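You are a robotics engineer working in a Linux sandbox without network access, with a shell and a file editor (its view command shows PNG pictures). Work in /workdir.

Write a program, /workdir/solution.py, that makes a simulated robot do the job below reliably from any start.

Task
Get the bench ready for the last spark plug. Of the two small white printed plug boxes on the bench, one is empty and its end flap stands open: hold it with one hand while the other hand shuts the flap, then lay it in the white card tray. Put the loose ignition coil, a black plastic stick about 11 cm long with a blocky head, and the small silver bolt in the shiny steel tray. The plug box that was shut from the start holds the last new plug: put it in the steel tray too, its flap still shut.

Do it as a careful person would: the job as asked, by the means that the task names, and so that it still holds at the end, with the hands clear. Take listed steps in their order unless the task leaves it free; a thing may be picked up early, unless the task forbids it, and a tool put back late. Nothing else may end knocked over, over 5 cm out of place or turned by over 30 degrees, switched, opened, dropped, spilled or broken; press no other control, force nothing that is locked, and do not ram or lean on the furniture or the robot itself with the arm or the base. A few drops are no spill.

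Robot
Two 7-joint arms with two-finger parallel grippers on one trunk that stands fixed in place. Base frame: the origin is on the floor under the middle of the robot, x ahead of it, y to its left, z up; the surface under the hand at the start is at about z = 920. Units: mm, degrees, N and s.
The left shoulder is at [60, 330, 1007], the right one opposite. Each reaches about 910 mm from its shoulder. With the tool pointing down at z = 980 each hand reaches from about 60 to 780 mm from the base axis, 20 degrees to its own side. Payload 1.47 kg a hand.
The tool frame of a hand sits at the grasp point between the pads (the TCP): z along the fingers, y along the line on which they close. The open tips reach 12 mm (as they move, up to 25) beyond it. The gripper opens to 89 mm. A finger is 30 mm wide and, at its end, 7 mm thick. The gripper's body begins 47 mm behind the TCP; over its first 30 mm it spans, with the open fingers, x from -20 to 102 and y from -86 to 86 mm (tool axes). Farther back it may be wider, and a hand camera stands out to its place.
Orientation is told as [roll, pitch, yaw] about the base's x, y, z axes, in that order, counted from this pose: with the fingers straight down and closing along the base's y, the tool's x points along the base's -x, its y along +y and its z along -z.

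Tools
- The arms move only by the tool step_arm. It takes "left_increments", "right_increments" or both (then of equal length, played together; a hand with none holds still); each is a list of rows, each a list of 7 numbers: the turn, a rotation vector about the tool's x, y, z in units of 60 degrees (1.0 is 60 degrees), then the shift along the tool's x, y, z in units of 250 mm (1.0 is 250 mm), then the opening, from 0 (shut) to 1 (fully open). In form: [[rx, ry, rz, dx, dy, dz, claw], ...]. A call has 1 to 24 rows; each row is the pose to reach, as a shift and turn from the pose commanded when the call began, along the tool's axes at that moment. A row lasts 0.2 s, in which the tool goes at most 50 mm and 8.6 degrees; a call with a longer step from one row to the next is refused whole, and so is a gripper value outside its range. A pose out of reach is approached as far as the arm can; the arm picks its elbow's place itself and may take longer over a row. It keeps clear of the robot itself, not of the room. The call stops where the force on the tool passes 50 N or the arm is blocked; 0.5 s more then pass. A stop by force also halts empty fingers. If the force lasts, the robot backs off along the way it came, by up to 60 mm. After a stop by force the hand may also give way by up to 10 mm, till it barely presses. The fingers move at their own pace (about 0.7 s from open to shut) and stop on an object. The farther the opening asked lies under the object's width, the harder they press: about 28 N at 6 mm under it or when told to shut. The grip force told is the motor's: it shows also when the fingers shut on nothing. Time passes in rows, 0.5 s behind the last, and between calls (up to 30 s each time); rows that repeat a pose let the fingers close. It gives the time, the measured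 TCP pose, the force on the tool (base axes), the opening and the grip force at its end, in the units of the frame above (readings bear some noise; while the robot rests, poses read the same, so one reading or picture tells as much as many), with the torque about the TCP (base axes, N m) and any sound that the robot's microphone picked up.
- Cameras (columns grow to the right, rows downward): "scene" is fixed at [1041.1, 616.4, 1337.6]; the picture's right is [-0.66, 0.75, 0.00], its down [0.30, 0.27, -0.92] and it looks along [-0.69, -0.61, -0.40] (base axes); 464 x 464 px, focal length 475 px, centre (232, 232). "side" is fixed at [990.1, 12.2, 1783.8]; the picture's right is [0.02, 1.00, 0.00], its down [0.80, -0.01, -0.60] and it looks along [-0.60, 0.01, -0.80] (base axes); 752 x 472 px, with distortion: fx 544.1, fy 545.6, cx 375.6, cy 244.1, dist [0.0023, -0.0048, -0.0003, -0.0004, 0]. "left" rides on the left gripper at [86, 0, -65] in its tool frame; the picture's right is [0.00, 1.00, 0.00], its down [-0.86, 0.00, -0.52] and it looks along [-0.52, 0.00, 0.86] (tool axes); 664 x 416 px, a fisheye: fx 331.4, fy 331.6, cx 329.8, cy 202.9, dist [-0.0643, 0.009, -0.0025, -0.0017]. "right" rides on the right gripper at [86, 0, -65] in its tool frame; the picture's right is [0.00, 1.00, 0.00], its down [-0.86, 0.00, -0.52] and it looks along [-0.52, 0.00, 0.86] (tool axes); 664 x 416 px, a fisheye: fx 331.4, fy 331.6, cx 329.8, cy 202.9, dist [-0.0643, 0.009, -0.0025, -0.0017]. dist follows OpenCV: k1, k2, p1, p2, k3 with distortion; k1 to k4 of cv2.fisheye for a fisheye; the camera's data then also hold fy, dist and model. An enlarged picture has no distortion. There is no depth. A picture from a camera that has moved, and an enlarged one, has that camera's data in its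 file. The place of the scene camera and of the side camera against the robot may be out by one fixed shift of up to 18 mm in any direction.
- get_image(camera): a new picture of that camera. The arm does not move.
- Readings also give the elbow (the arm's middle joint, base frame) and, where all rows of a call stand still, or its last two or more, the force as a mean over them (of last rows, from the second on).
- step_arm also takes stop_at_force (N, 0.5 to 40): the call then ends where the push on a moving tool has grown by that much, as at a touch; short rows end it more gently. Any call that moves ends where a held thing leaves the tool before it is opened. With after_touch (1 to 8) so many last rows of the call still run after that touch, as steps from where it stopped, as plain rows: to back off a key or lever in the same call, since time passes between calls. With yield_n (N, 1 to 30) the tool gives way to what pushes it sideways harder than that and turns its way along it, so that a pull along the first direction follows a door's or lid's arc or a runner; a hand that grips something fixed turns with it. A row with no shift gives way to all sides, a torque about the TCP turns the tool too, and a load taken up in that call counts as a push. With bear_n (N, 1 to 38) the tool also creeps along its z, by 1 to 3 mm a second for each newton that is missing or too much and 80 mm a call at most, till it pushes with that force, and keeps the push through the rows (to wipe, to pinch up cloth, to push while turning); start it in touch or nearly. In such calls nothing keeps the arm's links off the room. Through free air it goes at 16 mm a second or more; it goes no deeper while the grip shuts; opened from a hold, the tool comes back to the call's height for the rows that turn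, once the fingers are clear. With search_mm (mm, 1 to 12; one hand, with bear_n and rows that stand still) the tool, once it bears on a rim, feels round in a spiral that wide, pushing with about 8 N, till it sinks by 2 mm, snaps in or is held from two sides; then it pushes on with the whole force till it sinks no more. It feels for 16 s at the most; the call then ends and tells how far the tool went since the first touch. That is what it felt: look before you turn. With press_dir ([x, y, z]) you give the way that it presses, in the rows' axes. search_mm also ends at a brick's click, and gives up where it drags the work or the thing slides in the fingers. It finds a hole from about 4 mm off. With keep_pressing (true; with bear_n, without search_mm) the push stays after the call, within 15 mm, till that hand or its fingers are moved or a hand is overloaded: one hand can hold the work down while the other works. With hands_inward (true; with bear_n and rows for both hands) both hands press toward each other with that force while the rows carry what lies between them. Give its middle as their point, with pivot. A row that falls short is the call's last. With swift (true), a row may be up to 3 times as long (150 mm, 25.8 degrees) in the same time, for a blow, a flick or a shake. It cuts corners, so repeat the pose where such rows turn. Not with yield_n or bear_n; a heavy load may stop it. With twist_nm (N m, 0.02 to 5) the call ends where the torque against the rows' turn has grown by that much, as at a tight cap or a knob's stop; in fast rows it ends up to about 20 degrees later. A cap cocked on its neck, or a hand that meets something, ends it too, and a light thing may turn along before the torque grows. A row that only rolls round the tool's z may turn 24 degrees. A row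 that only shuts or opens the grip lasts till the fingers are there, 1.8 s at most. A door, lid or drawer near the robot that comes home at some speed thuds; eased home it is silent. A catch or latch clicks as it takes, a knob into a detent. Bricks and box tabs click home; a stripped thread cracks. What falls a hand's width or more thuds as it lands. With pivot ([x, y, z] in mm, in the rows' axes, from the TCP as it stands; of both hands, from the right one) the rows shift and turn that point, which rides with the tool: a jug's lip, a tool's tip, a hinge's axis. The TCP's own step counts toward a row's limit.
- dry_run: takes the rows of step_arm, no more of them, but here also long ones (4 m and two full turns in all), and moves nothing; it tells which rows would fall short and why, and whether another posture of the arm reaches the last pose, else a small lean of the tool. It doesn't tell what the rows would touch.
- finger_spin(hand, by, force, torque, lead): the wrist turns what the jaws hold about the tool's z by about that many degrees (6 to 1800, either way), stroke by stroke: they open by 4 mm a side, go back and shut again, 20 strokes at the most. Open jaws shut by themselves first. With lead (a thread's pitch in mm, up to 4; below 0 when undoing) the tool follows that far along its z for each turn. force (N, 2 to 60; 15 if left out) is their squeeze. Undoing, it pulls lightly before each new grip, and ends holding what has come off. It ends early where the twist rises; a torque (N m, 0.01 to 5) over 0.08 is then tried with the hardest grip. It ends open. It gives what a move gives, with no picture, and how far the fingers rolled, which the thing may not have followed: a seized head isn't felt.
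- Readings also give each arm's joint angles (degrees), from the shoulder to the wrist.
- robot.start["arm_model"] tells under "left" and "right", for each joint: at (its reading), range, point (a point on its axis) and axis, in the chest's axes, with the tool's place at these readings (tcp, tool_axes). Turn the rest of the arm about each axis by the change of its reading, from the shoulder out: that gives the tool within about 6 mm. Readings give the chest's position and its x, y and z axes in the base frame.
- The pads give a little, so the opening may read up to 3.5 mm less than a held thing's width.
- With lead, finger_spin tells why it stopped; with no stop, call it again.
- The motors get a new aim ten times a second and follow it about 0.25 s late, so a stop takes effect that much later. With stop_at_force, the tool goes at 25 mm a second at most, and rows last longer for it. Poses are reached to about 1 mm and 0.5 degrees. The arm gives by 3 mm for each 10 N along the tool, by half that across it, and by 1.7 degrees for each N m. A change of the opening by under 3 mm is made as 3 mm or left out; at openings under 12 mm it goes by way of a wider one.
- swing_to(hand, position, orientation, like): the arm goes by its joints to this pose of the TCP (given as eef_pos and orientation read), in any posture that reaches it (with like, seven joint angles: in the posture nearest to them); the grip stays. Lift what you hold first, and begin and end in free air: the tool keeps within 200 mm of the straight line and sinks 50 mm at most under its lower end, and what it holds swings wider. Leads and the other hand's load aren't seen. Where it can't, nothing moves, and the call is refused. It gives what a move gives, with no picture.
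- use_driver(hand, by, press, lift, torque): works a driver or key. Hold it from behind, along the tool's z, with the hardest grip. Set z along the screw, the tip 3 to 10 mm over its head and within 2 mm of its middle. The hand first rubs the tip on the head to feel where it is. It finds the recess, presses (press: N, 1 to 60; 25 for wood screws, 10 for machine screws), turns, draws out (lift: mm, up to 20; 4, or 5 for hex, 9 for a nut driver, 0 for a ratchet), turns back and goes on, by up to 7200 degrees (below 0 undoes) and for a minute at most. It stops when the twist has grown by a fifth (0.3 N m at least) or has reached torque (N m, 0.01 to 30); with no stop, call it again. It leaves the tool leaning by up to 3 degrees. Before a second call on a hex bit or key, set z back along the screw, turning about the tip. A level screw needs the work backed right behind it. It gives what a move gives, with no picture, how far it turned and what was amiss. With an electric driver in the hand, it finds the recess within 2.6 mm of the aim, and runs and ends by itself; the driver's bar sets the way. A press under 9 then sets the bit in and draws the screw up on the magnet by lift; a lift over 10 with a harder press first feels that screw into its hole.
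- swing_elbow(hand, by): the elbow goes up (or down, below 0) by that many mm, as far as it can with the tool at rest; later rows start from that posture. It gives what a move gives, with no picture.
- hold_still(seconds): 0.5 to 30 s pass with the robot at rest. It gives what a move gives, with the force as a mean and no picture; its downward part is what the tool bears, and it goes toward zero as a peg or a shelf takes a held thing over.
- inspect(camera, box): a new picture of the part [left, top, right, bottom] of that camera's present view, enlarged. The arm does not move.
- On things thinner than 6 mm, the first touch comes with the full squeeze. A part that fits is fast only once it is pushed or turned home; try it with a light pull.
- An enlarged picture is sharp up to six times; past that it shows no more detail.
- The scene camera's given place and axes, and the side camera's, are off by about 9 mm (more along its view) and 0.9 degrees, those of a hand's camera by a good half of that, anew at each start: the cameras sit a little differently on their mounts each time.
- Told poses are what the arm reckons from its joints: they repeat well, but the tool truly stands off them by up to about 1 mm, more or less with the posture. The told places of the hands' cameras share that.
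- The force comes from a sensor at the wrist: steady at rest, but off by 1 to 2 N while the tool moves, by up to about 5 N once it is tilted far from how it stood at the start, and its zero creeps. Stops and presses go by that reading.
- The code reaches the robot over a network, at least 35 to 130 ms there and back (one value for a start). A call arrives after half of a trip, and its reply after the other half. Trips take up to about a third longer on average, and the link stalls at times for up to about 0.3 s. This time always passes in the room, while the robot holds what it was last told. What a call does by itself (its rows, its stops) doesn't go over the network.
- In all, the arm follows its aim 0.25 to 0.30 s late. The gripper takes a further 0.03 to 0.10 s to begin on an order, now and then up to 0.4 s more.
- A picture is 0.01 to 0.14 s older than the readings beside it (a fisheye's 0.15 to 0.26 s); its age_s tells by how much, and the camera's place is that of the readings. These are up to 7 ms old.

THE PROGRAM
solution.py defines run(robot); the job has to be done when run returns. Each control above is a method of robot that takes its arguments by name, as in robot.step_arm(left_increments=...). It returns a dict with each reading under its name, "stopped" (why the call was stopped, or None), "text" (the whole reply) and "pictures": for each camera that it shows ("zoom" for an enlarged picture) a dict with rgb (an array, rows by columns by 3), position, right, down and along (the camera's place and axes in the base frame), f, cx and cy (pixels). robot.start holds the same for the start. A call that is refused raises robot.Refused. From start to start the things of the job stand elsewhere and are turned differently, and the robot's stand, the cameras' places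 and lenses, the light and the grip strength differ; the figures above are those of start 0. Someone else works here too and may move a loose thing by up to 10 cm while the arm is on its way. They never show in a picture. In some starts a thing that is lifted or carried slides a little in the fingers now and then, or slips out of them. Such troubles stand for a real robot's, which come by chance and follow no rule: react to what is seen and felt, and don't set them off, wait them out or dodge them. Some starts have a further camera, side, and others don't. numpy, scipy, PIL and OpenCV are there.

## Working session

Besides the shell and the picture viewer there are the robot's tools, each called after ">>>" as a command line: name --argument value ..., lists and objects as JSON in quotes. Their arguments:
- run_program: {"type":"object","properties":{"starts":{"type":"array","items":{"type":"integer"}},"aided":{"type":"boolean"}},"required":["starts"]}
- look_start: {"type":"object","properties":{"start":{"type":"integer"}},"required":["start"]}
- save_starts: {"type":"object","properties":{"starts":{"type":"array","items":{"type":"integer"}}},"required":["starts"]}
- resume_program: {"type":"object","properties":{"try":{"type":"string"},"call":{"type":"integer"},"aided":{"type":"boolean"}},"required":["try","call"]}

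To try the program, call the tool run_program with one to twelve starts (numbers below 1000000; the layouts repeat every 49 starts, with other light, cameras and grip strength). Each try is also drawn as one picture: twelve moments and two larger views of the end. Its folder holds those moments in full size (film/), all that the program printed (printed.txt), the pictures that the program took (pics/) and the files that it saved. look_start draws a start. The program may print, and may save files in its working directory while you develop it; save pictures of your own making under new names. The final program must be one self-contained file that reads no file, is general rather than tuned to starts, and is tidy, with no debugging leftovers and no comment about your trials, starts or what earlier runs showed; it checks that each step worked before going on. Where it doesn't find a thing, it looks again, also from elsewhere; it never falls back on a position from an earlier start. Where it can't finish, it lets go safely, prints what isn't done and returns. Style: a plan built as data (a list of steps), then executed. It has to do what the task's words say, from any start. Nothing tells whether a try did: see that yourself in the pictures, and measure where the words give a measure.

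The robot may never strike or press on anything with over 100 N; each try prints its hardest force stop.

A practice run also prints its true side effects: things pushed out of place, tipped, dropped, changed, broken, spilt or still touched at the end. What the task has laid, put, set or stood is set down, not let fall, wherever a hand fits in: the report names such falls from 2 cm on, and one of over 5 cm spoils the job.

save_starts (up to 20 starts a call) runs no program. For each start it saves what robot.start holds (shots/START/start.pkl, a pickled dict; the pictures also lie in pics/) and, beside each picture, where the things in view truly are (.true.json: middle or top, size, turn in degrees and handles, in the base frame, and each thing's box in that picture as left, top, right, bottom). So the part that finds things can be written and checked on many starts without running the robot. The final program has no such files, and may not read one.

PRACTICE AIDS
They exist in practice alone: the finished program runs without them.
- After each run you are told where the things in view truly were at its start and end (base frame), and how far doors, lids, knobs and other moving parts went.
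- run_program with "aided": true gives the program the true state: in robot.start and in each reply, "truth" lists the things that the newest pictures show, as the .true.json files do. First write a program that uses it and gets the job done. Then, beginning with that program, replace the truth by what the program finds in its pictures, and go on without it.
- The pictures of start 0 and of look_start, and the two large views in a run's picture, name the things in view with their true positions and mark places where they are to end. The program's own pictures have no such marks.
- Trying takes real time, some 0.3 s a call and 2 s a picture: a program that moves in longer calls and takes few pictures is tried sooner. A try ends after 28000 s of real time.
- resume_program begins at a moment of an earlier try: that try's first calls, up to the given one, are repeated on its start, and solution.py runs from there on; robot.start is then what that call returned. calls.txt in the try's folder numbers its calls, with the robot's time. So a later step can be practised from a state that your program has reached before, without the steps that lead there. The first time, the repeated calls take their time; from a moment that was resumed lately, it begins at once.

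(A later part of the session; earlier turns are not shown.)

>>> run_program --starts '[118,38,17,27,30,123,124,125,126,127,128,129]' --aided true

```text
start 118: the program ran to its end; ended at 299 s after 139 calls; force stops 0; side effects: none; picture: runs/019_start118/film.png
truly, at the start (base frame, mm): number 1 plug box middle [676.0, -319.0, 932.0], turned -15.0 degrees; end flap middle [734.0, -335.0, 953.0], turned to 130.0 degrees (shut 0.0, open 170.0); white card tray middle [405.0, -161.0, 935.0], turned -122.0 degrees; coil bolt middle [355.0, 154.0, 925.0], turned -90.0 degrees; steel parts tray middle [417.0, 303.0, 932.0], turned 46.0 degrees; ignition coil middle [757.0, 339.0, 932.0], turned -82.0 degrees; number 3 plug box middle [700.0, -150.0, 932.0], turned -90.0 degrees; cardboard plug sleeve middle [564.0, -154.0, 927.0], turned -150.0 degrees; cardboard plug sleeve middle [523.0, -80.0, 927.0], turned -80.0 degrees; blue rag middle [595.0, -535.0, 926.0], its own corners [[523.0, -677.0, 923.0], [528.0, -676.0, 929.0], [530.0, -395.0, 929.0], [526.0, -396.0, 923.0]], 53% lying open; end flap middle [700.0, -200.0, 932.0], turned to 0.0 degrees (shut 0.0, open 170.0)
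truly, at the end (base frame, mm): number 1 plug box middle [404.0, -162.0, 936.0], turned -122.0 degrees; end flap middle [378.0, -205.0, 936.0], turned to 0.0 degrees (shut 0.0, open 170.0); white card tray middle [405.0, -161.0, 935.0], turned -122.0 degrees; coil bolt middle [407.0, 247.0, 929.0], turned -171.0 degrees; steel parts tray middle [418.0, 303.0, 932.0], turned 46.0 degrees; ignition coil middle [400.0, 302.0, 936.0], turned -134.0 degrees; number 3 plug box middle [445.0, 299.0, 936.0], turned -134.0 degrees; end flap middle [410.0, 263.0, 936.0], turned to 0.0 degrees (shut 0.0, open 170.0); blue rag middle [595.0, -535.0, 926.0], its own corners [[523.0, -677.0, 923.0], [528.0, -676.0, 929.0], [530.0, -395.0, 929.0], [526.0, -396.0, 923.0]], 53% lying open; red screwdriver middle [635.0, 565.0, 933.0], turned -31.0 degrees
truly, parts that move: end flap turns from 0 (shut) to 170 (open) degrees: 130 at the start, 130 to 130 on the way, 130 at the end; end flap turns from 0 (shut) to 170 (open) degrees: 0 at the start, 0 to 0 on the way, 0 at the end; end flap turns from 0 (shut) to 170 (open) degrees: 130 at the start, 0 to 130 on the way, 0 at the end; blue ratchet reverse lever turns from -25 (shut) to 25 (open) degrees: 25 at the start, 25 to 25 on the way, 25 at the end; blue ratchet square drive turns from 0 (shut) to 360 (open) degrees: 0 at the start, 0 to 0 on the way, 0 at the end; end flap turns from 0 (shut) to 170 (open) degrees: 130 at the start, 130 to 130 on the way, 130 at the end; end flap turns from 0 (shut) to 170 (open) degrees: 130 at the start, 130 to 130 on the way, 130 at the end; end flap turns from 0 (shut) to 170 (open) degrees: 130 at the start, 130 to 130 on the way, 130 at the end
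The bench is ready.

start 38: the program ran to its end; ended at 259 s after 136 calls; force stops 0; side effects: none; picture: runs/019_start38/film.png
truly, at the start (base frame, mm): number 1 plug box middle [679.0, -204.0, 932.0], turned 146.0 degrees; end flap middle [629.0, -170.0, 953.0], turned to 130.0 degrees (shut 0.0, open 170.0); white card tray middle [348.0, 49.0, 935.0], turned -120.0 degrees; coil bolt middle [405.0, 204.0, 925.0], turned -90.0 degrees; steel parts tray middle [500.0, 338.0, 932.0], turned 57.0 degrees; ignition coil middle [807.0, 389.0, 932.0], turned -82.0 degrees; number 3 plug box middle [750.0, -100.0, 932.0], turned -90.0 degrees; cardboard plug sleeve middle [573.0, -30.0, 927.0], turned -80.0 degrees
truly, at the end (base frame, mm): number 1 plug box middle [346.0, 44.0, 936.0], turned -119.0 degrees; end flap middle [321.0, 0.0, 936.0], turned to 0.0 degrees (shut 0.0, open 170.0); white card tray middle [348.0, 50.0, 935.0], turned -120.0 degrees; coil bolt middle [503.0, 280.0, 929.0], turned -157.0 degrees; steel parts tray middle [500.0, 338.0, 932.0], turned 57.0 degrees; ignition coil middle [486.0, 333.0, 936.0], turned -122.0 degrees; number 3 plug box middle [527.0, 339.0, 936.0], turned -123.0 degrees; end flap middle [500.0, 297.0, 936.0], turned to 0.0 degrees (shut 0.0, open 170.0); blue rag middle [645.0, -485.0, 926.0], its own corners [[573.0, -627.0, 923.0], [578.0, -626.0, 929.0], [580.0, -345.0, 929.0], [576.0, -346.0, 923.0]], 53% lying open
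truly, parts that move: end flap turns from 0 (shut) to 170 (open) degrees: 130 at the start, -0 to 130 on the way, 0 at the end; blue ratchet square drive turns from 0 (shut) to 360 (open) degrees: 0 at the start, 0 to 0 on the way, 0 at the end; blue ratchet reverse lever turns from -25 (shut) to 25 (open) degrees: 25 at the start, 25 to 25 on the way, 25 at the end; end flap turns from 0 (shut) to 170 (open) degrees: 130 at the start, 130 to 130 on the way, 130 at the end; end flap turns from 0 (shut) to 170 (open) degrees: 0 at the start, 0 to 0 on the way, 0 at the end; end flap turns from 0 (shut) to 170 (open) degrees: 130 at the start, 130 to 130 on the way, 130 at the end; end flap turns from 0 (shut) to 170 (open) degrees: 130 at the start, 130 to 130 on the way, 130 at the end; end flap turns from 0 (shut) to 170 (open) degrees: 130 at the start, 130 to 130 on the way, 130 at the end
The bench is ready.

start 17: the program ran to its end; ended at 256 s after 135 calls; force stops 0; side effects: none; picture: runs/019_start17/film.png
truly, at the start (base frame, mm): number 1 plug box middle [637.0, -283.0, 932.0], turned 86.0 degrees; end flap middle [641.0, -223.0, 953.0], turned to 130.0 degrees (shut 0.0, open 170.0); white card tray middle [332.0, -52.0, 935.0], turned 1.0 degrees; coil bolt middle [355.0, 153.0, 925.0], turned -90.0 degrees; steel parts tray middle [485.0, 199.0, 932.0], turned -50.0 degrees; ignition coil middle [757.0, 339.0, 932.0], turned -82.0 degrees; number 3 plug box middle [700.0, -150.0, 932.0], turned -90.0 degrees; cardboard plug sleeve middle [523.0, -80.0, 927.0], turned -80.0 degrees; cardboard plug sleeve middle [564.0, -154.0, 927.0], turned -150.0 degrees; old number 1 spark plug middle [696.0, 166.0, 927.0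], turned 113.0 degrees; old number 2 spark plug middle [710.0, 111.0, 927.0], turned 96.0 degrees
truly, at the end (base frame, mm): number 1 plug box middle [331.0, -53.0, 936.0], turned -179.0 degrees; end flap middle [280.0, -53.0, 936.0], turned to 0.0 degrees (shut 0.0, open 170.0); white card tray middle [332.0, -52.0, 935.0], turned 1.0 degrees; coil bolt middle [540.0, 184.0, 929.0], turned -83.0 degrees; steel parts tray middle [485.0, 199.0, 932.0], turned -50.0 degrees; ignition coil middle [485.0, 180.0, 936.0], turned -48.0 degrees; number 3 plug box middle [492.0, 224.0, 936.0], turned -50.0 degrees; blue rag middle [594.0, -535.0, 926.0], its own corners [[523.0, -677.0, 923.0], [528.0, -676.0, 929.0], [530.0, -395.0, 929.0], [525.0, -396.0, 923.0]], 53% lying open; red screwdriver middle [635.0, 565.0, 933.0], turned -31.0 degrees
truly, parts that move: end flap turns from 0 (shut) to 170 (open) degrees: 130 at the start, 0 to 130 on the way, 0 at the end; blue ratchet square drive turns from 0 (shut) to 360 (open) degrees: 0 at the start, 0 to 0 on the way, 0 at the end; end flap turns from 0 (shut) to 170 (open) degrees: 130 at the start, 130 to 130 on the way, 130 at the end; end flap turns from 0 (shut) to 170 (open) degrees: 0 at the start, 0 to 0 on the way, 0 at the end; blue ratchet reverse lever turns from -25 (shut) to 25 (open) degrees: 25 at the start, 25 to 25 on the way, 25 at the end; end flap turns from 0 (shut) to 170 (open) degrees: 130 at the start, 130 to 130 on the way, 130 at the end; end flap turns from 0 (shut) to 170 (open) degrees: 130 at the start, 130 to 130 on the way, 130 at the end; end flap turns from 0 (shut) to 170 (open) degrees: 130 at the start, 12.3 to 130 on the way, 12.3 at the end
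The bench is ready.

start 27: the program ran to its end; ended at 284 s after 148 calls; force stops 0; side effects: none; picture: runs/019_start27/film.png
truly, at the start (base frame, mm): number 1 plug box middle [444.0, -361.0, 932.0], turned -67.0 degrees; end flap middle [468.0, -417.0, 953.0], turned to 130.0 degrees (shut 0.0, open 170.0); white card tray middle [416.0, -207.0, 935.0], turned -52.0 degrees; coil bolt middle [355.0, 203.0, 925.0], turned -90.0 degrees; steel parts tray middle [493.0, 164.0, 932.0], turned -16.0 degrees; ignition coil middle [757.0, 389.0, 932.0], turned -82.0 degrees; number 3 plug box middle [700.0, -100.0, 932.0], turned -90.0 degrees; cardboard plug sleeve middle [523.0, -30.0, 927.0], turned -80.0 degrees; cardboard plug sleeve middle [564.0, -104.0, 927.0], turned -150.0 degrees; old number 2 spark plug middle [710.0, 161.0, 927.0], turned 96.0 degrees; old number 1 spark plug middle [696.0, 216.0, 927.0], turned 113.0 degrees
truly, at the end (base frame, mm): number 1 plug box middle [413.0, -205.0, 936.0], turned 129.0 degrees; end flap middle [381.0, -165.0, 936.0], turned to 0.0 degrees (shut 0.0, open 170.0); white card tray middle [416.0, -207.0, 935.0], turned -52.0 degrees; coil bolt middle [438.0, 144.0, 929.0], turned 132.0 degrees; steel parts tray middle [493.0, 164.0, 932.0], turned -16.0 degrees; ignition coil middle [487.0, 177.0, 936.0], turned 164.0 degrees; number 3 plug box middle [500.0, 139.0, 936.0], turned 164.0 degrees; blue rag middle [594.0, -485.0, 926.0], its own corners [[523.0, -627.0, 923.0], [528.0, -626.0, 929.0], [530.0, -345.0, 929.0], [526.0, -346.0, 923.0]], 53% lying open; red screwdriver middle [635.0, 615.0, 933.0], turned -31.0 degrees
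truly, parts that move: end flap turns from 0 (shut) to 170 (open) degrees: 130 at the start, 0 to 130 on the way, 0 at the end; blue ratchet square drive turns from 0 (shut) to 360 (open) degrees: 0 at the start, 0 to 0 on the way, 0 at the end; blue ratchet reverse lever turns from -25 (shut) to 25 (open) degrees: 25 at the start, 25 to 25 on the way, 25 at the end; end flap turns from 0 (shut) to 170 (open) degrees: 130 at the start, 130 to 130 on the way, 130 at the end; end flap turns from 0 (shut) to 170 (open) degrees: 0 at the start, 0 to 0 on the way, 0 at the end; end flap turns from 0 (shut) to 170 (open) degrees: 130 at the start, 130 to 130 on the way, 130 at the end; end flap turns from 0 (shut) to 170 (open) degrees: 130 at the start, 130 to 130 on the way, 130 at the end; end flap turns from 0 (shut) to 170 (open) degrees: 130 at the start, 130 to 130 on the way, 130 at the end
Trying to shut the flap of the empty box: the empty box is no longer where it was.
The bench is ready.

start 30: the program ran to its end; ended at 263 s after 138 calls; force stops 0; side effects: none; picture: runs/019_start30/film.png
truly, at the start (base frame, mm): number 1 plug box middle [423.0, -322.0, 932.0], turned 52.0 degrees; end flap middle [460.0, -275.0, 953.0], turned to 130.0 degrees (shut 0.0, open 170.0); white card tray middle [426.0, -184.0, 935.0], turned 170.0 degrees; coil bolt middle [355.0, 153.0, 925.0], turned -90.0 degrees; steel parts tray middle [488.0, 93.0, 932.0], turned -177.0 degrees; ignition coil middle [757.0, 339.0, 932.0], turned -82.0 degrees; number 3 plug box middle [700.0, -150.0, 932.0], turned -90.0 degrees; cardboard plug sleeve middle [523.0, -80.0, 927.0], turned -80.0 degrees; cardboard plug sleeve middle [564.0, -154.0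, 927.0], turned -150.0 degrees; old number 1 spark plug middle [696.0, 166.0, 927.0], turned 113.0 degrees; old number 2 spark plug middle [710.0, 111.0, 927.0], turned 96.0 degrees
truly, at the end (base frame, mm): number 1 plug box middle [426.0, -185.0, 936.0], turned 170.0 degrees; end flap middle [376.0, -176.0, 936.0], turned to 0.0 degrees (shut 0.0, open 170.0); white card tray middle [426.0, -184.0, 935.0], turned 170.0 degrees; coil bolt middle [442.0, 58.0, 929.0], turned 153.0 degrees; steel parts tray middle [488.0, 93.0, 932.0], turned -177.0 degrees; ignition coil middle [475.0, 105.0, 936.0], turned -178.0 degrees; number 3 plug box middle [505.0, 72.0, 936.0], turned 3.0 degrees; blue rag middle [594.0, -535.0, 926.0], its own corners [[523.0, -677.0, 923.0], [528.0, -676.0, 929.0], [530.0, -395.0, 929.0], [525.0, -396.0, 923.0]], 53% lying open; red screwdriver middle [635.0, 565.0, 933.0], turned -31.0 degrees
truly, parts that move: end flap turns from 0 (shut) to 170 (open) degrees: 130 at the start, 0 to 130 on the way, 0 at the end; blue ratchet square drive turns from 0 (shut) to 360 (open) degrees: 0 at the start, 0 to 0 on the way, 0 at the end; end flap turns from 0 (shut) to 170 (open) degrees: 130 at the start, 130 to 130 on the way, 130 at the end; end flap turns from 0 (shut) to 170 (open) degrees: 0 at the start, 0 to 0 on the way, 0 at the end; blue ratchet reverse lever turns from -25 (shut) to 25 (open) degrees: 25 at the start, 25 to 25 on the way, 25 at the end; end flap turns from 0 (shut) to 170 (open) degrees: 130 at the start, 130 to 130 on the way, 130 at the end; end flap turns from 0 (shut) to 170 (open) degrees: 130 at the start, 130 to 130 on the way, 130 at the end; end flap turns from 0 (shut) to 170 (open) degrees: 130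 at the start, 21 to 130 on the way, 21 at the end
The bench is ready.

start 123: the program ran to its end; ended at 277 s after 143 calls; force stops 0; side effects: none; picture: runs/019_start123/film.png
truly, at the start (base frame, mm): number 1 plug box middle [480.0, -373.0, 932.0], turned 5.0 degrees; end flap middle [540.0, -368.0, 953.0], turned to 130.0 degrees (shut 0.0, open 170.0); white card tray middle [395.0, -202.0, 935.0], turned -72.0 degrees; coil bolt middle [305.0, 153.0, 925.0], turned -90.0 degrees; steel parts tray middle [431.0, 304.0, 932.0], turned 124.0 degrees; ignition coil middle [707.0, 339.0, 932.0], turned -82.0 degrees; number 3 plug box middle [650.0, -150.0, 932.0], turned -90.0 degrees; cardboard plug sleeve middle [473.0, -80.0, 927.0], turned -80.0 degrees; cardboard plug sleeve middle [514.0, -154.0, 927.0], turned -150.0 degrees; old number 2 spark plug middle [660.0, 111.0, 927.0], turned 96.0 degrees; old number 1 spark plug middle [646.0, 166.0, 927.0], turned 113.0 degrees; end flap middle [650.0, -200.0, 932.0], turned to 0.0 degrees (shut 0.0, open 170.0); blue ratchet reverse lever middle [740.0, -103.0, 937.0], turned to 25.0 degrees (shut -25.0, open 25.0); blue ratchet square drive middle [766.0, -81.0, 936.0], turned to 0.0 degrees (shut 0.0, open 360.0)
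truly, at the end (base frame, mm): number 1 plug box middle [394.0, -200.0, 936.0], turned 108.0 degrees; end flap middle [379.0, -152.0, 936.0], turned to 0.0 degrees (shut 0.0, open 170.0); white card tray middle [395.0, -202.0, 935.0], turned -72.0 degrees; coil bolt middle [485.0, 283.0, 929.0], turned -89.0 degrees; steel parts tray middle [431.0, 304.0, 932.0], turned 124.0 degrees; ignition coil middle [426.0, 283.0, 936.0], turned -56.0 degrees; number 3 plug box middle [440.0, 328.0, 936.0], turned -56.0 degrees; blue rag middle [544.0, -535.0, 926.0], its own corners [[473.0, -677.0, 923.0], [478.0, -676.0, 929.0], [479.0, -395.0, 929.0], [475.0, -396.0, 923.0]], 53% lying open; end flap middle [468.0, 286.0, 936.0], turned to 0.0 degrees (shut 0.0, open 170.0); red screwdriver middle [585.0, 565.0, 933.0], turned -31.0 degrees
truly, parts that move: end flap turns from 0 (shut) to 170 (open) degrees: 130 at the start, 130 to 130 on the way, 130 at the end; end flap turns from 0 (shut) to 170 (open) degrees: 0 at the start, 0 to 0 on the way, 0 at the end; blue ratchet reverse lever turns from -25 (shut) to 25 (open) degrees: 25 at the start, 25 to 25 on the way, 25 at the end; blue ratchet square drive turns from 0 (shut) to 360 (open) degrees: 0 at the start, 0 to 0 on the way, 0 at the end; end flap turns from 0 (shut) to 170 (open) degrees: 130 at the start, 0 to 130 on the way, 0 at the end; end flap turns from 0 (shut) to 170 (open) degrees: 130 at the start, 130 to 130 on the way, 130 at the end; end flap turns from 0 (shut) to 170 (open) degrees: 130 at the start, 130 to 130 on the way, 130 at the end; end flap turns from 0 (shut) to 170 (open) degrees: 130 at the start, 0.1 to 130 on the way, 0.1 at the end
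Trying to put the coil in the steel tray: the coil is no longer where it was.
The bench is ready.

start 124: the program ran to its end; ended at 274 s after 135 calls; force stops 0; side effects: none; picture: runs/019_start124/film.png
truly, at the start (base frame, mm): number 1 plug box middle [511.0, -225.0, 932.0], turned 23.0 degrees; end flap middle [567.0, -201.0, 953.0], turned to 130.0 degrees (shut 0.0, open 170.0); white card tray middle [347.0, 22.0, 935.0], turned -135.0 degrees; coil bolt middle [355.0, 204.0, 925.0], turned -90.0 degrees; steel parts tray middle [606.0, 393.0, 932.0], turned -35.0 degrees; ignition coil middle [757.0, 389.0, 932.0], turned -82.0 degrees; number 3 plug box middle [700.0, -100.0, 932.0], turned -90.0 degrees; cardboard plug sleeve middle [564.0, -104.0, 927.0], turned -150.0 degrees; cardboard plug sleeve middle [523.0, -30.0, 927.0], turned -80.0 degrees
truly, at the end (base frame, mm): number 1 plug box middle [347.0, 20.0, 936.0], turned -135.0 degrees; end flap middle [311.0, -16.0, 936.0], turned to 0.0 degrees (shut 0.0, open 170.0); white card tray middle [347.0, 22.0, 935.0], turned -135.0 degrees; coil bolt middle [551.0, 393.0, 929.0], turned 112.0 degrees; steel parts tray middle [606.0, 393.0, 932.0], turned -35.0 degrees; ignition coil middle [603.0, 408.0, 936.0], turned 144.0 degrees; number 3 plug box middle [606.0, 366.0, 936.0], turned -35.0 degrees; blue rag middle [595.0, -485.0, 926.0], its own corners [[523.0, -627.0, 923.0], [528.0, -626.0, 929.0], [530.0, -345.0, 929.0], [526.0, -346.0, 923.0]], 53% lying open; red screwdriver middle [635.0, 615.0, 933.0], turned -31.0 degrees
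truly, parts that move: end flap turns from 0 (shut) to 170 (open) degrees: 130 at the start, 0 to 130 on the way, 0 at the end; blue ratchet square drive turns from 0 (shut) to 360 (open) degrees: 0 at the start, 0 to 0 on the way, 0 at the end; blue ratchet reverse lever turns from -25 (shut) to 25 (open) degrees: 25 at the start, 25 to 25 on the way, 25 at the end; end flap turns from 0 (shut) to 170 (open) degrees: 130 at the start, 130 to 130 on the way, 130 at the end; end flap turns from 0 (shut) to 170 (open) degrees: 0 at the start, 0 to 0 on the way, 0 at the end; end flap turns from 0 (shut) to 170 (open) degrees: 130 at the start, 130 to 130 on the way, 130 at the end; end flap turns from 0 (shut) to 170 (open) degrees: 130 at the start, 130 to 130 on the way, 130 at the end; end flap turns from 0 (shut) to 170 (open) degrees: 130 at the start, 130 to 130 on the way, 130 at the end
The bench is ready.

start 125: the program ran to its end; ended at 276 s after 139 calls; force stops 0; side effects: none; picture: runs/019_start125/film.png
truly, at the start (base frame, mm): number 1 plug box middle [444.0, -361.0, 932.0], turned -67.0 degrees; end flap middle [468.0, -417.0, 953.0], turned to 130.0 degrees (shut 0.0, open 170.0); white card tray middle [416.0, -207.0, 935.0], turned -52.0 degrees; coil bolt middle [355.0, 203.0, 925.0], turned -90.0 degrees; steel parts tray middle [493.0, 164.0, 932.0], turned -16.0 degrees; ignition coil middle [757.0, 389.0, 932.0], turned -82.0 degrees; number 3 plug box middle [700.0, -100.0, 932.0], turned -90.0 degrees; cardboard plug sleeve middle [523.0, -30.0, 927.0], turned -80.0 degrees; cardboard plug sleeve middle [564.0, -104.0, 927.0], turned -150.0 degrees
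truly, at the end (base frame, mm): number 1 plug box middle [414.0, -205.0, 936.0], turned 128.0 degrees; end flap middle [383.0, -165.0, 936.0], turned to 0.0 degrees (shut 0.0, open 170.0); white card tray middle [416.0, -207.0, 935.0], turned -52.0 degrees; coil bolt middle [440.0, 145.0, 929.0], turned 130.0 degrees; steel parts tray middle [493.0, 164.0, 932.0], turned -16.0 degrees; ignition coil middle [486.0, 177.0, 936.0], turned 162.0 degrees; number 3 plug box middle [502.0, 138.0, 936.0], turned 164.0 degrees; blue rag middle [594.0, -485.0, 926.0], its own corners [[523.0, -627.0, 923.0], [528.0, -626.0, 929.0], [530.0, -345.0, 929.0], [526.0, -346.0, 923.0]], 53% lying open; red screwdriver middle [635.0, 615.0, 933.0], turned -31.0 degrees
truly, parts that move: end flap turns from 0 (shut) to 170 (open) degrees: 130 at the start, 0 to 130 on the way, 0 at the end; blue ratchet square drive turns from 0 (shut) to 360 (open) degrees: 0 at the start, 0 to 0 on the way, 0 at the end; blue ratchet reverse lever turns from -25 (shut) to 25 (open) degrees: 25 at the start, 25 to 25 on the way, 25 at the end; end flap turns from 0 (shut) to 170 (open) degrees: 130 at the start, 130 to 130 on the way, 130 at the end; end flap turns from 0 (shut) to 170 (open) degrees: 0 at the start, 0 to 0 on the way, 0 at the end; end flap turns from 0 (shut) to 170 (open) degrees: 130 at the start, 130 to 130 on the way, 130 at the end; end flap turns from 0 (shut) to 170 (open) degrees: 130 at the start, 130 to 130 on the way, 130 at the end; end flap turns from 0 (shut) to 170 (open) degrees: 130 at the start, 130 to 130 on the way, 130 at the end
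The bench is ready.

start 126: the program ran to its end; ended at 674 s after 412 calls; force stops 0; side effects: parts tray tipped; parts tray was pushed out of place; coil is still touched; parts tray is still touched; coil bolt is still touched; picture: runs/019_start126/film.png
truly, at the start (base frame, mm): number 1 plug box middle [662.0, -400.0, 932.0], turned 82.0 degrees; end flap middle [670.0, -340.0, 953.0], turned to 130.0 degrees (shut 0.0, open 170.0); white card tray middle [289.0, -77.0, 935.0], turned -73.0 degrees; coil bolt middle [305.0, 103.0, 925.0], turned -90.0 degrees; steel parts tray middle [513.0, 40.0, 932.0], turned -85.0 degrees; ignition coil middle [707.0, 289.0, 932.0], turned -82.0 degrees; number 3 plug box middle [650.0, -200.0, 932.0], turned -90.0 degrees; cardboard plug sleeve middle [473.0, -130.0, 927.0], turned -80.0 degrees; cardboard plug sleeve middle [514.0, -204.0, 927.0], turned -150.0 degrees; old number 1 spark plug middle [646.0, 116.0, 927.0], turned 113.0 degrees; old number 2 spark plug middle [660.0, 61.0, 927.0], turned 96.0 degrees; blue rag middle [544.0, -585.0, 926.0], its own corners [[473.0, -727.0, 923.0], [478.0, -726.0, 929.0], [479.0, -445.0, 929.0], [475.0, -446.0, 923.0]], 53% lying open; vice jaw middle [192.0, -1000.0, 990.0], slid to 0.0 (shut 0.0, open 80.0); vice screw bar middle [118.0, -1000.0, 966.0], turned to 0.0 degrees (shut 0.0, open 200.0)
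truly, at the end (base frame, mm): number 1 plug box middle [251.0, -84.0, 936.0], turned -46.0 degrees; end flap middle [286.0, -120.0, 936.0], turned to 0.0 degrees (shut 0.0, open 170.0); white card tray middle [248.0, -83.0, 935.0], turned -45.0 degrees; coil bolt middle [10.0, 48.0, 745.0], turned -129.0 degrees; steel parts tray middle [93.0, 53.0, 755.0], turned -92.0 degrees; ignition coil middle [95.0, 44.0, 752.0], turned 87.0 degrees; number 3 plug box middle [229.0, 44.0, 932.0], turned 123.0 degrees; blue rag middle [544.0, -585.0, 926.0], its own corners [[473.0, -727.0, 923.0], [478.0, -726.0, 929.0], [479.0, -445.0, 929.0], [475.0, -446.0, 923.0]], 53% lying open; red screwdriver middle [585.0, 515.0, 933.0], turned -31.0 degrees; short extension bar middle [615.0, 679.0, 928.0], turned -90.0 degrees
truly, parts that move: end flap turns from 0 (shut) to 170 (open) degrees: 130 at the start, -0 to 130 on the way, 0 at the end; vice jaw slides from 0 (shut) to 80 (open) mm: 0 at the start, 0 to 0 on the way, 0 at the end; vice screw bar turns from 0 (shut) to 200 (open) degrees: 0 at the start, 0 to 0 on the way, 0 at the end; end flap turns from 0 (shut) to 170 (open) degrees: 130 at the start, 130 to 130 on the way, 130 at the end; end flap turns from 0 (shut) to 170 (open) degrees: 0 at the start, 0 to 0 on the way, 0 at the end; blue ratchet square drive turns from 0 (shut) to 360 (open) degrees: 0 at the start, 0 to 0 on the way, 0 at the end; blue ratchet reverse lever turns from -25 (shut) to 25 (open) degrees: 25 at the start, 25 to 25 on the way, 25 at the end; end flap turns from 0 (shut) to 170 (open) degrees: 130 at the start, 130 to 130 on the way, 130 at the end
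g to put the coil in the steel tray: the coil is not to be seen on the bench.
Trying to put the coil in the steel tray: the coil is not to be seen on the bench.
Trying to put the coil in the steel tray: the coil is not to be seen on the bench.
Trying to put the coil in the steel tray: the coil is not to be seen on the bench.
Trying to put the coil in the steel tray: the coil is not to be seen on the bench.
Trying to put the coil in the steel tray: the coil is not to be seen on the bench.
Trying to put the coil in the steel tray: the coil is not to be seen on the bench.
Trying to put the bolt in the steel tray: the bolt is no longer where it was.
Trying to put the bolt in the steel tray: the bolt is not to be seen on the bench.
Trying to put the bolt in the steel tray: the bolt is not to be seen on the bench.
Trying to put the bolt in the steel tray: the bolt is not to be seen on the bench.
Trying to put the bolt in the steel tray: the bolt is not to be seen on the bench.
Trying to put the bolt in the steel tray: the bolt is not to be seen on the bench.
Trying to put the bolt in the steel tray: the bolt is not to be seen on the bench.
Trying to put the bolt in the steel tray: the bolt is not to be seen on the bench.
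Trying to put the bolt in the steel tray: the bolt is not to be seen on the bench.
Trying to put the full box in the steel tray: the full box met something on its way down.
Trying to put the full box in the steel tray: the steel tray is not where it was.
Trying to look into the trays once more: the full box is not between the fingers.
Trying to look into the trays once more: the steel tray is no longer where it was.
Trying to look into the trays once more: the steel tray is not to be seen on the bench.
Trying to look into the trays once more: the steel tray is not to be seen on the bench.
Trying to look into the trays once more: the steel tray is not to be seen on the bench.
Trying to look into the trays once more: the steel tray is not to be seen on the bench.
Trying to look into the trays once more: the steel tray is not to be seen on the bench.
Trying to look into the trays once more: the steel tray is not to be seen on the bench.
Trying to look into the trays once more: the steel tray is not to be seen on the bench.
Trying to look into the trays once more: the steel tray is not to be seen on the bench.
Not done: put the coil in the steel tray; put the bolt in the steel tray; put the full box in the steel tray; look into the trays once more.

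start 127: the program ran to its end; ended at 287 s after 149 calls; force stops 0; side effects: none; picture: runs/019_start127/film.png
truly, at the start (base frame, mm): number 1 plug box middle [566.0, -285.0, 932.0], turned -21.0 degrees; end flap middle [623.0, -306.0, 953.0], turned to 130.0 degrees (shut 0.0, open 170.0); white card tray middle [321.0, -4.0, 935.0], turned -149.0 degrees; coil bolt middle [355.0, 103.0, 925.0], turned -90.0 degrees; steel parts tray middle [465.0, 203.0, 932.0], turned -178.0 degrees; ignition coil middle [757.0, 289.0, 932.0], turned -82.0 degrees; number 3 plug box middle [700.0, -200.0, 932.0], turned -90.0 degrees; cardboard plug sleeve middle [523.0, -130.0, 927.0], turned -80.0 degrees; cardboard plug sleeve middle [564.0, -204.0, 927.0], turned -150.0 degrees; old number 1 spark plug middle [696.0, 116.0, 927.0], turned 113.0 degrees; old number 2 spark plug middle [710.0, 61.0, 927.0], turned 96.0 degrees; end flap middle [700.0, -251.0, 932.0], turned to 0.0 degrees (shut 0.0, open 170.0)
truly, at the end (base frame, mm): number 1 plug box middle [321.0, -5.0, 936.0], turned -149.0 degrees; end flap middle [278.0, -31.0, 936.0], turned to 0.0 degrees (shut 0.0, open 170.0); white card tray middle [321.0, -4.0, 935.0], turned -149.0 degrees; coil bolt middle [509.0, 231.0, 929.0], turned 142.0 degrees; steel parts tray middle [465.0, 203.0, 932.0], turned -178.0 degrees; ignition coil middle [479.0, 190.0, 936.0], turned 1.0 degrees; number 3 plug box middle [450.0, 222.0, 936.0], turned -178.0 degrees; end flap middle [400.0, 220.0, 936.0], turned to 0.0 degrees (shut 0.0, open 170.0); blue rag middle [594.0, -585.0, 926.0], its own corners [[523.0, -727.0, 923.0], [528.0, -726.0, 929.0], [529.0, -445.0, 929.0],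 [525.0, -446.0, 923.0]], 53% lying open; red screwdriver middle [635.0, 515.0, 933.0], turned -31.0 degrees
truly, parts that move: end flap turns from 0 (shut) to 170 (open) degrees: 130 at the start, 130 to 130 on the way, 130 at the end; end flap turns from 0 (shut) to 170 (open) degrees: 0 at the start, 0 to 0 on the way, 0 at the end; end flap turns from 0 (shut) to 170 (open) degrees: 130 at the start, 0 to 130 on the way, 0 at the end; blue ratchet reverse lever turns from -25 (shut) to 25 (open) degrees: 25 at the start, 25 to 25 on the way, 25 at the end; blue ratchet square drive turns from 0 (shut) to 360 (open) degrees: 0 at the start, 0 to 0 on the way, 0 at the end; end flap turns from 0 (shut) to 170 (open) degrees: 130 at the start, 130 to 130 on the way, 130 at the end; end flap turns from 0 (shut) to 170 (open) degrees: 130 at the start, 130 to 130 on the way, 130 at the end; end flap turns from 0 (shut) to 170 (open) degrees: 130 at the start, 130 to 130 on the way, 130 at the end
Trying to put the coil in the steel tray: the coil is no longer where it was.
The bench is ready.

start 128: the program ran to its end; ended at 276 s after 145 calls; force stops 0; side effects: none; picture: runs/019_start128/film.png
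truly, at the start (base frame, mm): number 1 plug box middle [423.0, -322.0, 932.0], turned 52.0 degrees; end flap middle [460.0, -275.0, 953.0], turned to 130.0 degrees (shut 0.0, open 170.0); white card tray middle [426.0, -184.0, 935.0], turned 170.0 degrees; coil bolt middle [355.0, 153.0, 925.0], turned -90.0 degrees; steel parts tray middle [488.0, 93.0, 932.0], turned -177.0 degrees; ignition coil middle [757.0, 339.0, 932.0], turned -82.0 degrees; number 3 plug box middle [700.0, -150.0, 932.0], turned -90.0 degrees; cardboard plug sleeve middle [523.0, -80.0, 927.0], turned -80.0 degrees; cardboard plug sleeve middle [564.0, -154.0, 927.0], turned -150.0 degrees
truly, at the end (base frame, mm): number 1 plug box middle [424.0, -184.0, 936.0], turned 170.0 degrees; white card tray middle [426.0, -184.0, 935.0], turned 170.0 degrees; coil bolt middle [443.0, 57.0, 929.0], turned 151.0 degrees; steel parts tray middle [488.0, 93.0, 932.0], turned -177.0 degrees; ignition coil middle [476.0, 104.0, 936.0], turned -177.0 degrees; number 3 plug box middle [505.0, 72.0, 936.0], turned 3.0 degrees; blue rag middle [594.0, -535.0, 926.0], its own corners [[523.0, -677.0, 923.0], [528.0, -676.0, 929.0], [530.0, -395.0, 929.0], [525.0, -396.0, 923.0]], 53% lying open; red screwdriver middle [635.0, 565.0, 933.0], turned -31.0 degrees
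truly, parts that move: end flap turns from 0 (shut) to 170 (open) degrees: 130 at the start, 0 to 130 on the way, 0 at the end; blue ratchet square drive turns from 0 (shut) to 360 (open) degrees: 0 at the start, 0 to 0 on the way, 0 at the end; end flap turns from 0 (shut) to 170 (open) degrees: 130 at the start, 130 to 130 on the way, 130 at the end; end flap turns from 0 (shut) to 170 (open) degrees: 0 at the start, 0 to 0 on the way, 0 at the end; blue ratchet reverse lever turns from -25 (shut) to 25 (open) degrees: 25 at the start, 25 to 25 on the way, 25 at the end; end flap turns from 0 (shut) to 170 (open) degrees: 130 at the start, 130 to 130 on the way, 130 at the end; end flap turns from 0 (shut) to 170 (open) degrees: 130 at the start, 130 to 130 on the way, 130 at the end; end flap turns from 0 (shut) to 170 (open) degrees: 130 at the start, 130 to 130 on the way, 130 at the end
Trying to shut the flap of the empty box: the empty box is no longer where it was.
The bench is ready.

start 129: the program ran to its end; ended at 344 s after 189 calls; force stops 0; side effects: none; picture: runs/019_start129/film.png
truly, at the start (base frame, mm): number 1 plug box middle [463.0, -252.0, 932.0], turned 135.0 degrees; end flap middle [420.0, -209.0, 953.0], turned to 130.0 degrees (shut 0.0, open 170.0); white card tray middle [310.0, 45.0, 935.0], turned -115.0 degrees; coil bolt middle [355.0, 153.0, 925.0], turned -90.0 degrees; steel parts tray middle [550.0, 58.0, 932.0], turned 10.0 degrees; ignition coil middle [757.0, 339.0, 932.0], turned -82.0 degrees; number 3 plug box middle [700.0, -150.0, 932.0], turned -90.0 degrees; cardboard plug sleeve middle [523.0, -80.0, 927.0], turned -80.0 degrees; cardboard plug sleeve middle [564.0, -154.0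, 927.0], turned -150.0 degrees; old number 1 spark plug middle [696.0, 166.0, 927.0], turned 113.0 degrees; old number 2 spark plug middle [710.0, 111.0, 927.0], turned 96.0 degrees
truly, at the end (base frame, mm): number 1 plug box middle [309.0, 42.0, 936.0], turned -114.0 degrees; end flap middle [288.0, -4.0, 936.0], turned to 0.0 degrees (shut 0.0, open 170.0); white card tray middle [310.0, 45.0, 935.0], turned -115.0 degrees; coil bolt middle [590.0, 96.0, 929.0], turned -25.0 degrees; steel parts tray middle [550.0, 57.0, 932.0], turned 10.0 degrees; ignition coil middle [564.0, 46.0, 936.0], turned 9.0 degrees; number 3 plug box middle [532.0, 74.0, 936.0], turned 10.0 degrees; blue rag middle [594.0, -535.0, 926.0], its own corners [[523.0, -677.0, 923.0], [528.0, -676.0, 929.0], [530.0, -395.0, 929.0], [525.0, -396.0, 923.0]], 53% lying open; red screwdriver middle [635.0, 565.0, 933.0], turned -31.0 degrees
truly, parts that move: end flap turns from 0 (shut) to 170 (open) degrees: 130 at the start, 0 to 130 on the way, 0 at the end; blue ratchet square drive turns from 0 (shut) to 360 (open) degrees: 0 at the start, 0 to 0 on the way, 0 at the end; end flap turns from 0 (shut) to 170 (open) degrees: 130 at the start, 130 to 130 on the way, 130 at the end; end flap turns from 0 (shut) to 170 (open) degrees: 0 at the start, 0 to 0 on the way, 0 at the end; blue ratchet reverse lever turns from -25 (shut) to 25 (open) degrees: 25 at the start, 25 to 25 on the way, 25 at the end; end flap turns from 0 (shut) to 170 (open) degrees: 130 at the start, 130 to 130 on the way, 130 at the end; end flap turns from 0 (shut) to 170 (open) degrees: 129.3 at the start, 129.3 to 129.3 on the way, 129.3 at the end; end flap turns from 0 (shut) to 170 (open) degrees: 128.1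 at the start, 128.1 to 128.1 on the way, 128.1 at the end
Trying to shut the flap of the empty box: the empty box is not between the fingers.
Trying to shut the flap of the empty box: the empty box is not between the fingers.
Trying to put the coil in the steel tray: the coil is no longer where it was.
Trying to put the coil in the steel tray: the coil had first to be drawn clear of what lies by it.
The bench is ready.
```

```bash
cd /workdir; dev/L 019_start126 32 260 | cut -c1-220
```

```text
[ 32  49.2] mount [-4.3 -0.6  1.7] [0.1 0.1 0.1] 3.4s
[ 32  49.2] mount [0.9 8.6 6.2] [ 0.7 -0.2 -0.8] 2.6s
[ 32  49.2] identify steel tray M0.71* e0.72 m0.00 in1.00 ar0.06 seen0.99 (511.7,40.4,920.0 h94) true [513, 40, 932] y-85.0 t0 [[0.71, 0.43, -0.01]] 2.1s
[ 32  49.2] identify card tray M0.60* e0.61 m0.00 in1.00 ar0.03 seen0.78 (288.9,-77.5,920.0 h107) true [289, -77, 935] y-73.0 t0 [[0.6, -0.14]] 2.0s
[ 32  49.2] flap 0.07 [(130, [669, -350, 945]), (0, [650, -251, 945])]
[ 32  49.2] flap 0.75 [(130, [669, -350, 945]), (0, [650, -251, 945])]
[ 32  49.2] identify empty box M0.72* e0.63 m0.45 in0.96 ar0.02 seen0.88 (662,-401.7,932.5 h82) true [662, -400, 932] y82.0 t0 [[0.76, 0.72, 0.36, 0.07, 0.02]] 7.0s
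[ 32  49.2] flap 0.07 [(130, [669, -350, 945]), (0, [650, -251, 945])]
[ 32  49.2] identify full box M0.76* e0.64 m0.60 in0.97 ar0.04 seen1.00 (649.8,-201.4,932.5 h-90) true [650, -200, 932] y-90.0 t0 [[0.76, 0.36, 0.07, 0.02, -0.18]] 7.1s
[ 32  49.2] identify coil M0.79* e0.71 m0.63 in0.87 ar0.02 seen1.00 (698,287.4,932.0 h100) true [707, 289, 932] y-82.0 t89 [[0.79, 0.43, 0.27, 0.24, 0.2]] 5.4s
[ 32  49.2] identify bolt M0.64* e0.67 m0.00 in0.97 ar0.02 seen1.00 (305.3,103.1,924.5 h33) true [305, 103, 925] y-90.0 t81 [[0.64, 0.26, 0.24, 0.19, -0.12]] 2.2s
[ 32  49.2] ===== shut the flap of the empty box
[ 32  49.2] grasp empty box right along -8 flip 180 lean 0 roll 0 skew 0 open 41 crowd 0.0 onward 1.4 0.3s
[ 35  82.2] spot empty box M0.88* e0.73 m0.87 in0.94 ar0.08 seen1.00 (661.4,-401.4,932.5 h82) true [662, -400, 932] y82.0 t0 [[0.88, 0.38, -0.03]]  0.9s
[ 35  82.2] grasp empty box right along -28 flip 180 lean 0 roll 0 skew 0 open 41 crowd 1.8 onward 1.1 0.2s
[ 38  86.2] spot empty box M0.88* e0.78 m0.68 in0.97 ar0.13 seen0.85 (661.4,-400.3,932.5 h82) true [662, -400, 932] y82.0 t0 [[0.88, 0.52, 0.23]]  0.9s
[ 47 104] held empty box nominal 0.75 (409,-56.6,991.0 h90 pitch15 roll-0) fit 0.82 M0.68* e0.75 m0.28 in0.72 ar0.02 seen0.38 (409,-58.2,991.4 h90 pitch15 roll-0) TAKEN true [408, -57, 991] y90.0 t15
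[ 54 120.6] mouth 0.00 [(-0, [408, -14, 1016]), (-0, [408, -13, 1016])]
[ 54 120.6] ===== lay the empty box in the card tray
[ 58 129.5] spot card tray M0.44* e0.62 m0.00 in0.78 ar0.23 seen0.57 (289.8,-79.9,920.0 h106) true [289, -77, 935] y-73.0 t0 [[0.17]]  0.3s
[ 58 129.5] set_down empty box tool (282.3,-54.2,949.1 h106 pitch-1 roll0) thing (289.8,-79.9,936.0 h-74)
[ 65 140.7] spot card tray M0.67* e0.70 m0.00 in0.98 ar0.05 seen1.00 (290.7,-78.9,920.0 h107) true [289, -77, 935] y-73.0 t0 [[0.67, -0.03, -0.15]] ['empty box'] 0.3s
[ 65 140.7] spot empty box M0.68* e0.59 m0.66 in0.87 ar0.01 seen1.00 (291.3,-78.5,936.0 h-73) true [290, -80, 936] y-73.0 t0 [[-0.38, -0.38]]  0.4s
[ 65 140.7] ===== put the coil in the steel tray
[ 65 140.7] grasp coil left along 3 flip 180 lean 0 roll 0 skew 0 open 37 crowd 0.0 onward 0.5 0.2s
[ 70 150.3] spot coil M0.88* e0.73 m0.76 in0.95 ar0.02 seen1.00 (697.4,288.7,932.0 h99) true [707, 289, 932] y-82.0 t89 [[0.88, -0.13]]  0.6s
[ 70 150.3] grasp coil left along 3 flip 180 lean 0 roll 0 skew 0 open 37 crowd 0.0 onward 0.5 0.2s
[ 73 153.8] spot coil M0.82* e0.65 m0.78 in0.97 ar0.02 seen1.00 (697.6,290,932.0 h99) true [707, 289, 932] y-82.0 t89 [[0.82, -0.15]]  0.6s
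[ 78 163.9] PRINT Trying to put the coil in the steel tray: the coil is not between the fingers.
[ 78 163.9] ===== put the coil in the steel tray
[ 82 167.6] spot coil M0.87* e0.70 m0.75 in0.97 ar0.01 seen1.00 (668.7,273.7,932.0 h100) true [679, 273, 932] y-81.0 t89 [[0.87, 0.18, -0.22]]  0.5s
[ 82 167.6] grasp coil left along 3 flip 180 lean -10 roll -24 skew 0 open 37 crowd 0.0 onward 0.5 1.1s
[ 85 172.3] spot coil M0.85* e0.69 m0.75 in0.97 ar0.02 seen1.00 (668.8,273.3,932.0 h101) true [679, 273, 932] y-81.0 t89 [[0.85, -0.24]]  0.5s
[ 85 172.3] grasp coil left along 3 flip 180 lean 0 roll 0 skew 0 open 37 crowd 0.0 onward 0.5 0.2s
[ 89 177.7] spot coil M0.83* e0.66 m0.79 in0.96 ar0.02 seen1.00 (668.9,273.3,932.0 h100) true [679, 273, 932] y-81.0 t89 [[0.83, -0.18]]  0.5s
[ 96 189.2] spot steel tray M0.72* e0.82 m0.00 in0.94 ar0.35 seen0.48 (512.9,39.1,920.0 h95) true [513, 40, 932] y-85.0 t0 [[]]  0.3s
[ 96 189.2] set_down coil tool (491.2,28.4,950.5 h-85) thing (491.4,25.4,935.5 h95)
[103 200.6] spot steel tray M0.77* e0.82 m0.00 in1.00 ar0.22 seen1.00 (512.7,39.1,920.0 h95) true [513, 40, 932] y-85.0 t0 [[0.77]] ['coil'] 0.3s
[103 200.6] spot coil M0.65* e0.73 m-0.17 in0.96 ar0.03 seen1.00 (491.9,25.3,935.5 h94) true [502, 24, 936] y-86.0 t89 [[]]  0.3s
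[103 200.6] ===== put the bolt in the steel tray
[103 200.6] grasp bolt left along -4 flip 0 lean 0 roll 0 skew 0 open 28 crowd 0.0 onward 1.6 0.4s
[106 206.3] spot bolt M0.72* e0.73 m0.00 in1.00 ar0.01 seen1.00 (305.5,102.7,924.5 h35) true [305, 103, 925] y-90.0 t81 [[0.72]]  0.4s
[106 206.3] grasp bolt left along -4 flip 0 lean 0 roll 0 skew 0 open 28 crowd 0.0 onward 1.6 0.3s
[109 209.8] spot bolt M0.76* e0.79 m0.00 in0.99 ar0.02 seen1.00 (305.1,102,924.5 h35) true [305, 103, 925] y-90.0 t81 [[0.75, 0.34, -0.44]]  0.5s
[116 220.9] spot steel tray M0.76* e0.78 m0.00 in1.00 ar0.14 seen0.62 (513.5,39.4,920.0 h95) true [513, 40, 932] y-85.0 t0 [[0.76]] ['coil'] 0.3s
[116 220.9] set_down bolt tool (544.6,-4.7,950.4 h5) thing (548.6,-4.4,928.0 h5)
[123 232.6] spot steel tray M0.82* e0.82 m0.00 in1.00 ar0.02 seen1.00 (514.6,39.3,920.0 h95) true [513, 40, 932] y-85.0 t0 [[0.82]] ['coil', 'bolt'] 0.3s
[123 232.6] spot bolt M0.44* e0.68 m0.00 in1.00 ar0.20 seen1.00 (550.1,-4.3,928.0 h5) true [550, -4, 929] y-119.0 t81 [[-0.03]]  0.4s
[123 232.6] ===== put the full box in the steel tray
[123 232.6] grasp full box right along 0 flip 0 lean 0 roll 0 skew 0 open 41 crowd 0.0 onward 0.6 0.3s
[127 240.3] spot full box M0.95* e0.80 m0.88 in0.93 ar0.08 seen1.00 (649.3,-201.2,932.5 h-90) true [650, -200, 932] y-90.0 t0 [[0.95, -0.02, -0.22]]  0.5s
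[127 240.3] grasp full box right along 0 flip 0 lean 0 roll 0 skew 0 open 41 crowd 0.0 onward 0.6 0.2s
[130 243.7] spot full box M0.99* e0.86 m0.95 in0.83 ar0.06 seen1.00 (649.4,-201.3,932.5 h-90) true [650, -200, 932] y-90.0 t0 [[0.99, 0.12, 0.11]]  0.6s
[138 259.1] spot steel tray M0.77* e0.83 m0.00 in1.00 ar0.28 seen0.51 (443.6,91.7,920.0 h114) true [442, 93, 932] y-67.0 t0 [[0.77]] ['coil', 'bolt'] 0.3s
[138 259.1] PRINT Trying to put the full box in the steel tray: the steel tray is no longer where it was.
[138 259.1] ===== put the full box in the steel tray
[141 262.4] spot steel tray M0.77* e0.83 m0.00 in0.98 ar0.29 seen0.62 (387.5,99.8,920.0 h114) true [387, 100, 932] y-66.0 t0 [[0.77]] ['coil', 'bolt'] 0.3s
[141 262.4] PRINT Trying to put the full box in the steel tray: the steel tray is no longer where it was.
[141 262.4] ===== put the full box in the steel tray
[144 265.3] spot steel tray M0.79* e0.86 m0.00 in0.96 ar0.30 seen0.52 (338.3,96.4,920.0 h115) true [338, 97, 932] y-66.0 t0 [[0.79]] ['coil', 'bolt'] 0.3s
[144 265.3] PRINT Trying to put the full box in the steel tray: the steel tray is no longer where it was.
[144 265.3] ===== put the full box in the steel tray
[147 268.3] spot steel tray M0.79* e0.87 m0.00 in0.96 ar0.33 seen0.51 (291.5,89.6,920.0 h115) true [289, 90, 932] y-65.0 t0 [[0.79]] ['coil', 'bolt'] 0.3s
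[147 268.3] PRINT Trying to put the full box in the steel tray: the steel tray is no longer where it was.
[147 268.3] ===== put the full box in the steel tray
[150 271.2] spot steel tray M0.68* e0.84 m0.00 in0.99 ar0.78 seen0.56 (244.2,79.9,920.0 h115) true [243, 82, 932] y-65.0 t0 [[0.68]] ['coil', 'bolt'] 0.2s
[150 271.2] PRINT Trying to put the full box in the steel tray: the steel tray is no longer where it was.
[150 271.2] ===== put the full box in the steel tray
[153 274.1] spot steel tray NOT SEEN true [196, 70, 932] y-64.0 t0 [[]] ['coil', 'bolt'] 0.2s
[153 274.1] PRINT Trying to put the full box in the steel tray: the steel tray is not where it was.
[153 274.1] ===== put the full box in the steel tray
[153 274.1] ASIDE full box
[153 274.1] set_down full box tool (346.7,107.1,946.9 h120) thing (346.7,107.1,932.5 h120)
[156 282.2] PRINT Trying to put the full box in the steel tray: the full box is not between the fingers.
[156 282.2] ===== put the full box in the steel tray
[160 285.9] spot full box M0.86* e0.78 m0.82 in0.90 ar0.18 seen1.00 (347.1,106.3,932.5 h120) true [346, 107, 932] y120.0 t0 [[0.86, 0.1, 0.05]]  0.3s
[162 287.3] spot steel tray NOT SEEN true [196, 70, 932] y-64.0 t0 [[]] ['coil', 'bolt'] 0.1s
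[166 293.8] spot steel tray NOT SEEN true [196, 70, 932] y-64.0 t0 [[]] ['coil', 'bolt'] 0.1s
[169 297.2] spot steel tray NOT SEEN true [196, 70, 932] y-64.0 t0 [[]] ['coil', 'bolt'] 0.1s
[172 301.9] spot steel tray NOT SEEN true [196, 70, 932] y-64.0 t0 [[]] ['coil', 'bolt'] 0.2s
[172 301.9] spot steel tray NOT SEEN true [196, 70, 932] y-64.0 t0 [[]] ['coil', 'bolt'] 0.3s
[172 301.9] INTRAY steel tray NOT SEEN true [196, 70, 932] y-64.0 t0 [] 0.0s
[172 301.9] PRINT Trying to put the full box in the steel tray: the steel tray is no longer where it was.
[172 301.9] ===== put the coil in the steel tray
[203 347.7] identify steel tray M0.64* e0.77 m0.00 in0.99 ar0.61 seen0.72 (198.3,71.6,920.0 h115) true [196, 70, 932] y-64.0 t0 [[0.64, -0.03]] 1.9s
[203 347.7] grasp coil left along 3 flip 180 lean 0 roll -24 skew 0 open 37 crowd 3.8 onward 0.0 1.8s
[207 359.8] spot steel tray M0.63* e0.82 m0.00 in1.00 ar0.93 seen1.00 (195.4,69,920.0 h116) true [196, 70, 932] y-64.0 t0 [[0.61]]  0.3s
[207 359.8] spot coil NOT SEEN true [194, 51, 936] y-64.0 t89 [[]]  0.3s
[210 362.9] spot steel tray M0.63* e0.78 m0.00 in1.00 ar0.76 seen0.79 (198.5,68.2,920.0 h116) true [196, 70, 932] y-64.0 t0 [[0.63]]  0.3s
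[210 362.9] spot coil NOT SEEN true [194, 51, 936] y-64.0 t89 [[]]  0.3s
[213 366.7] spot steel tray M0.66* e0.82 m0.00 in1.00 ar0.78 seen0.76 (198.4,71.2,920.0 h116) true [196, 70, 932] y-64.0 t0 [[0.66]]  0.3s
[213 366.7] spot coil NOT SEEN true [194, 51, 936] y-64.0 t89 [[]]  0.3s
[216 371.8] spot steel tray M0.62* e0.76 m0.00 in1.00 ar0.70 seen1.00 (193.6,68.8,920.0 h116) true [196, 70, 932] y-64.0 t0 [[]]  0.3s
[216 371.8] spot coil NOT SEEN true [194, 51, 936] y-64.0 t89 [[]]  0.3s
[216 371.8] spot coil NOT SEEN true [194, 51, 936] y-64.0 t89 [[]]  0.3s
[216 371.8] INTRAY coil NOT SEEN true [194, 51, 936] y-64.0 t89 [[0.42]] 0.8s
[216 371.8] PRINT Trying to put the coil in the steel tray: the coil is no longer where it was.
[216 371.8] ===== put the coil in the steel tray
[247 421.1] identify coil NOT SEEN true [194, 51, 936] y-64.0 t89 [[]] 3.0s
[247 421.1] PRINT Trying to put the coil in the steel tray: the coil is not to be seen on the bench.
[247 421.1] ===== put the coil in the steel tray
```

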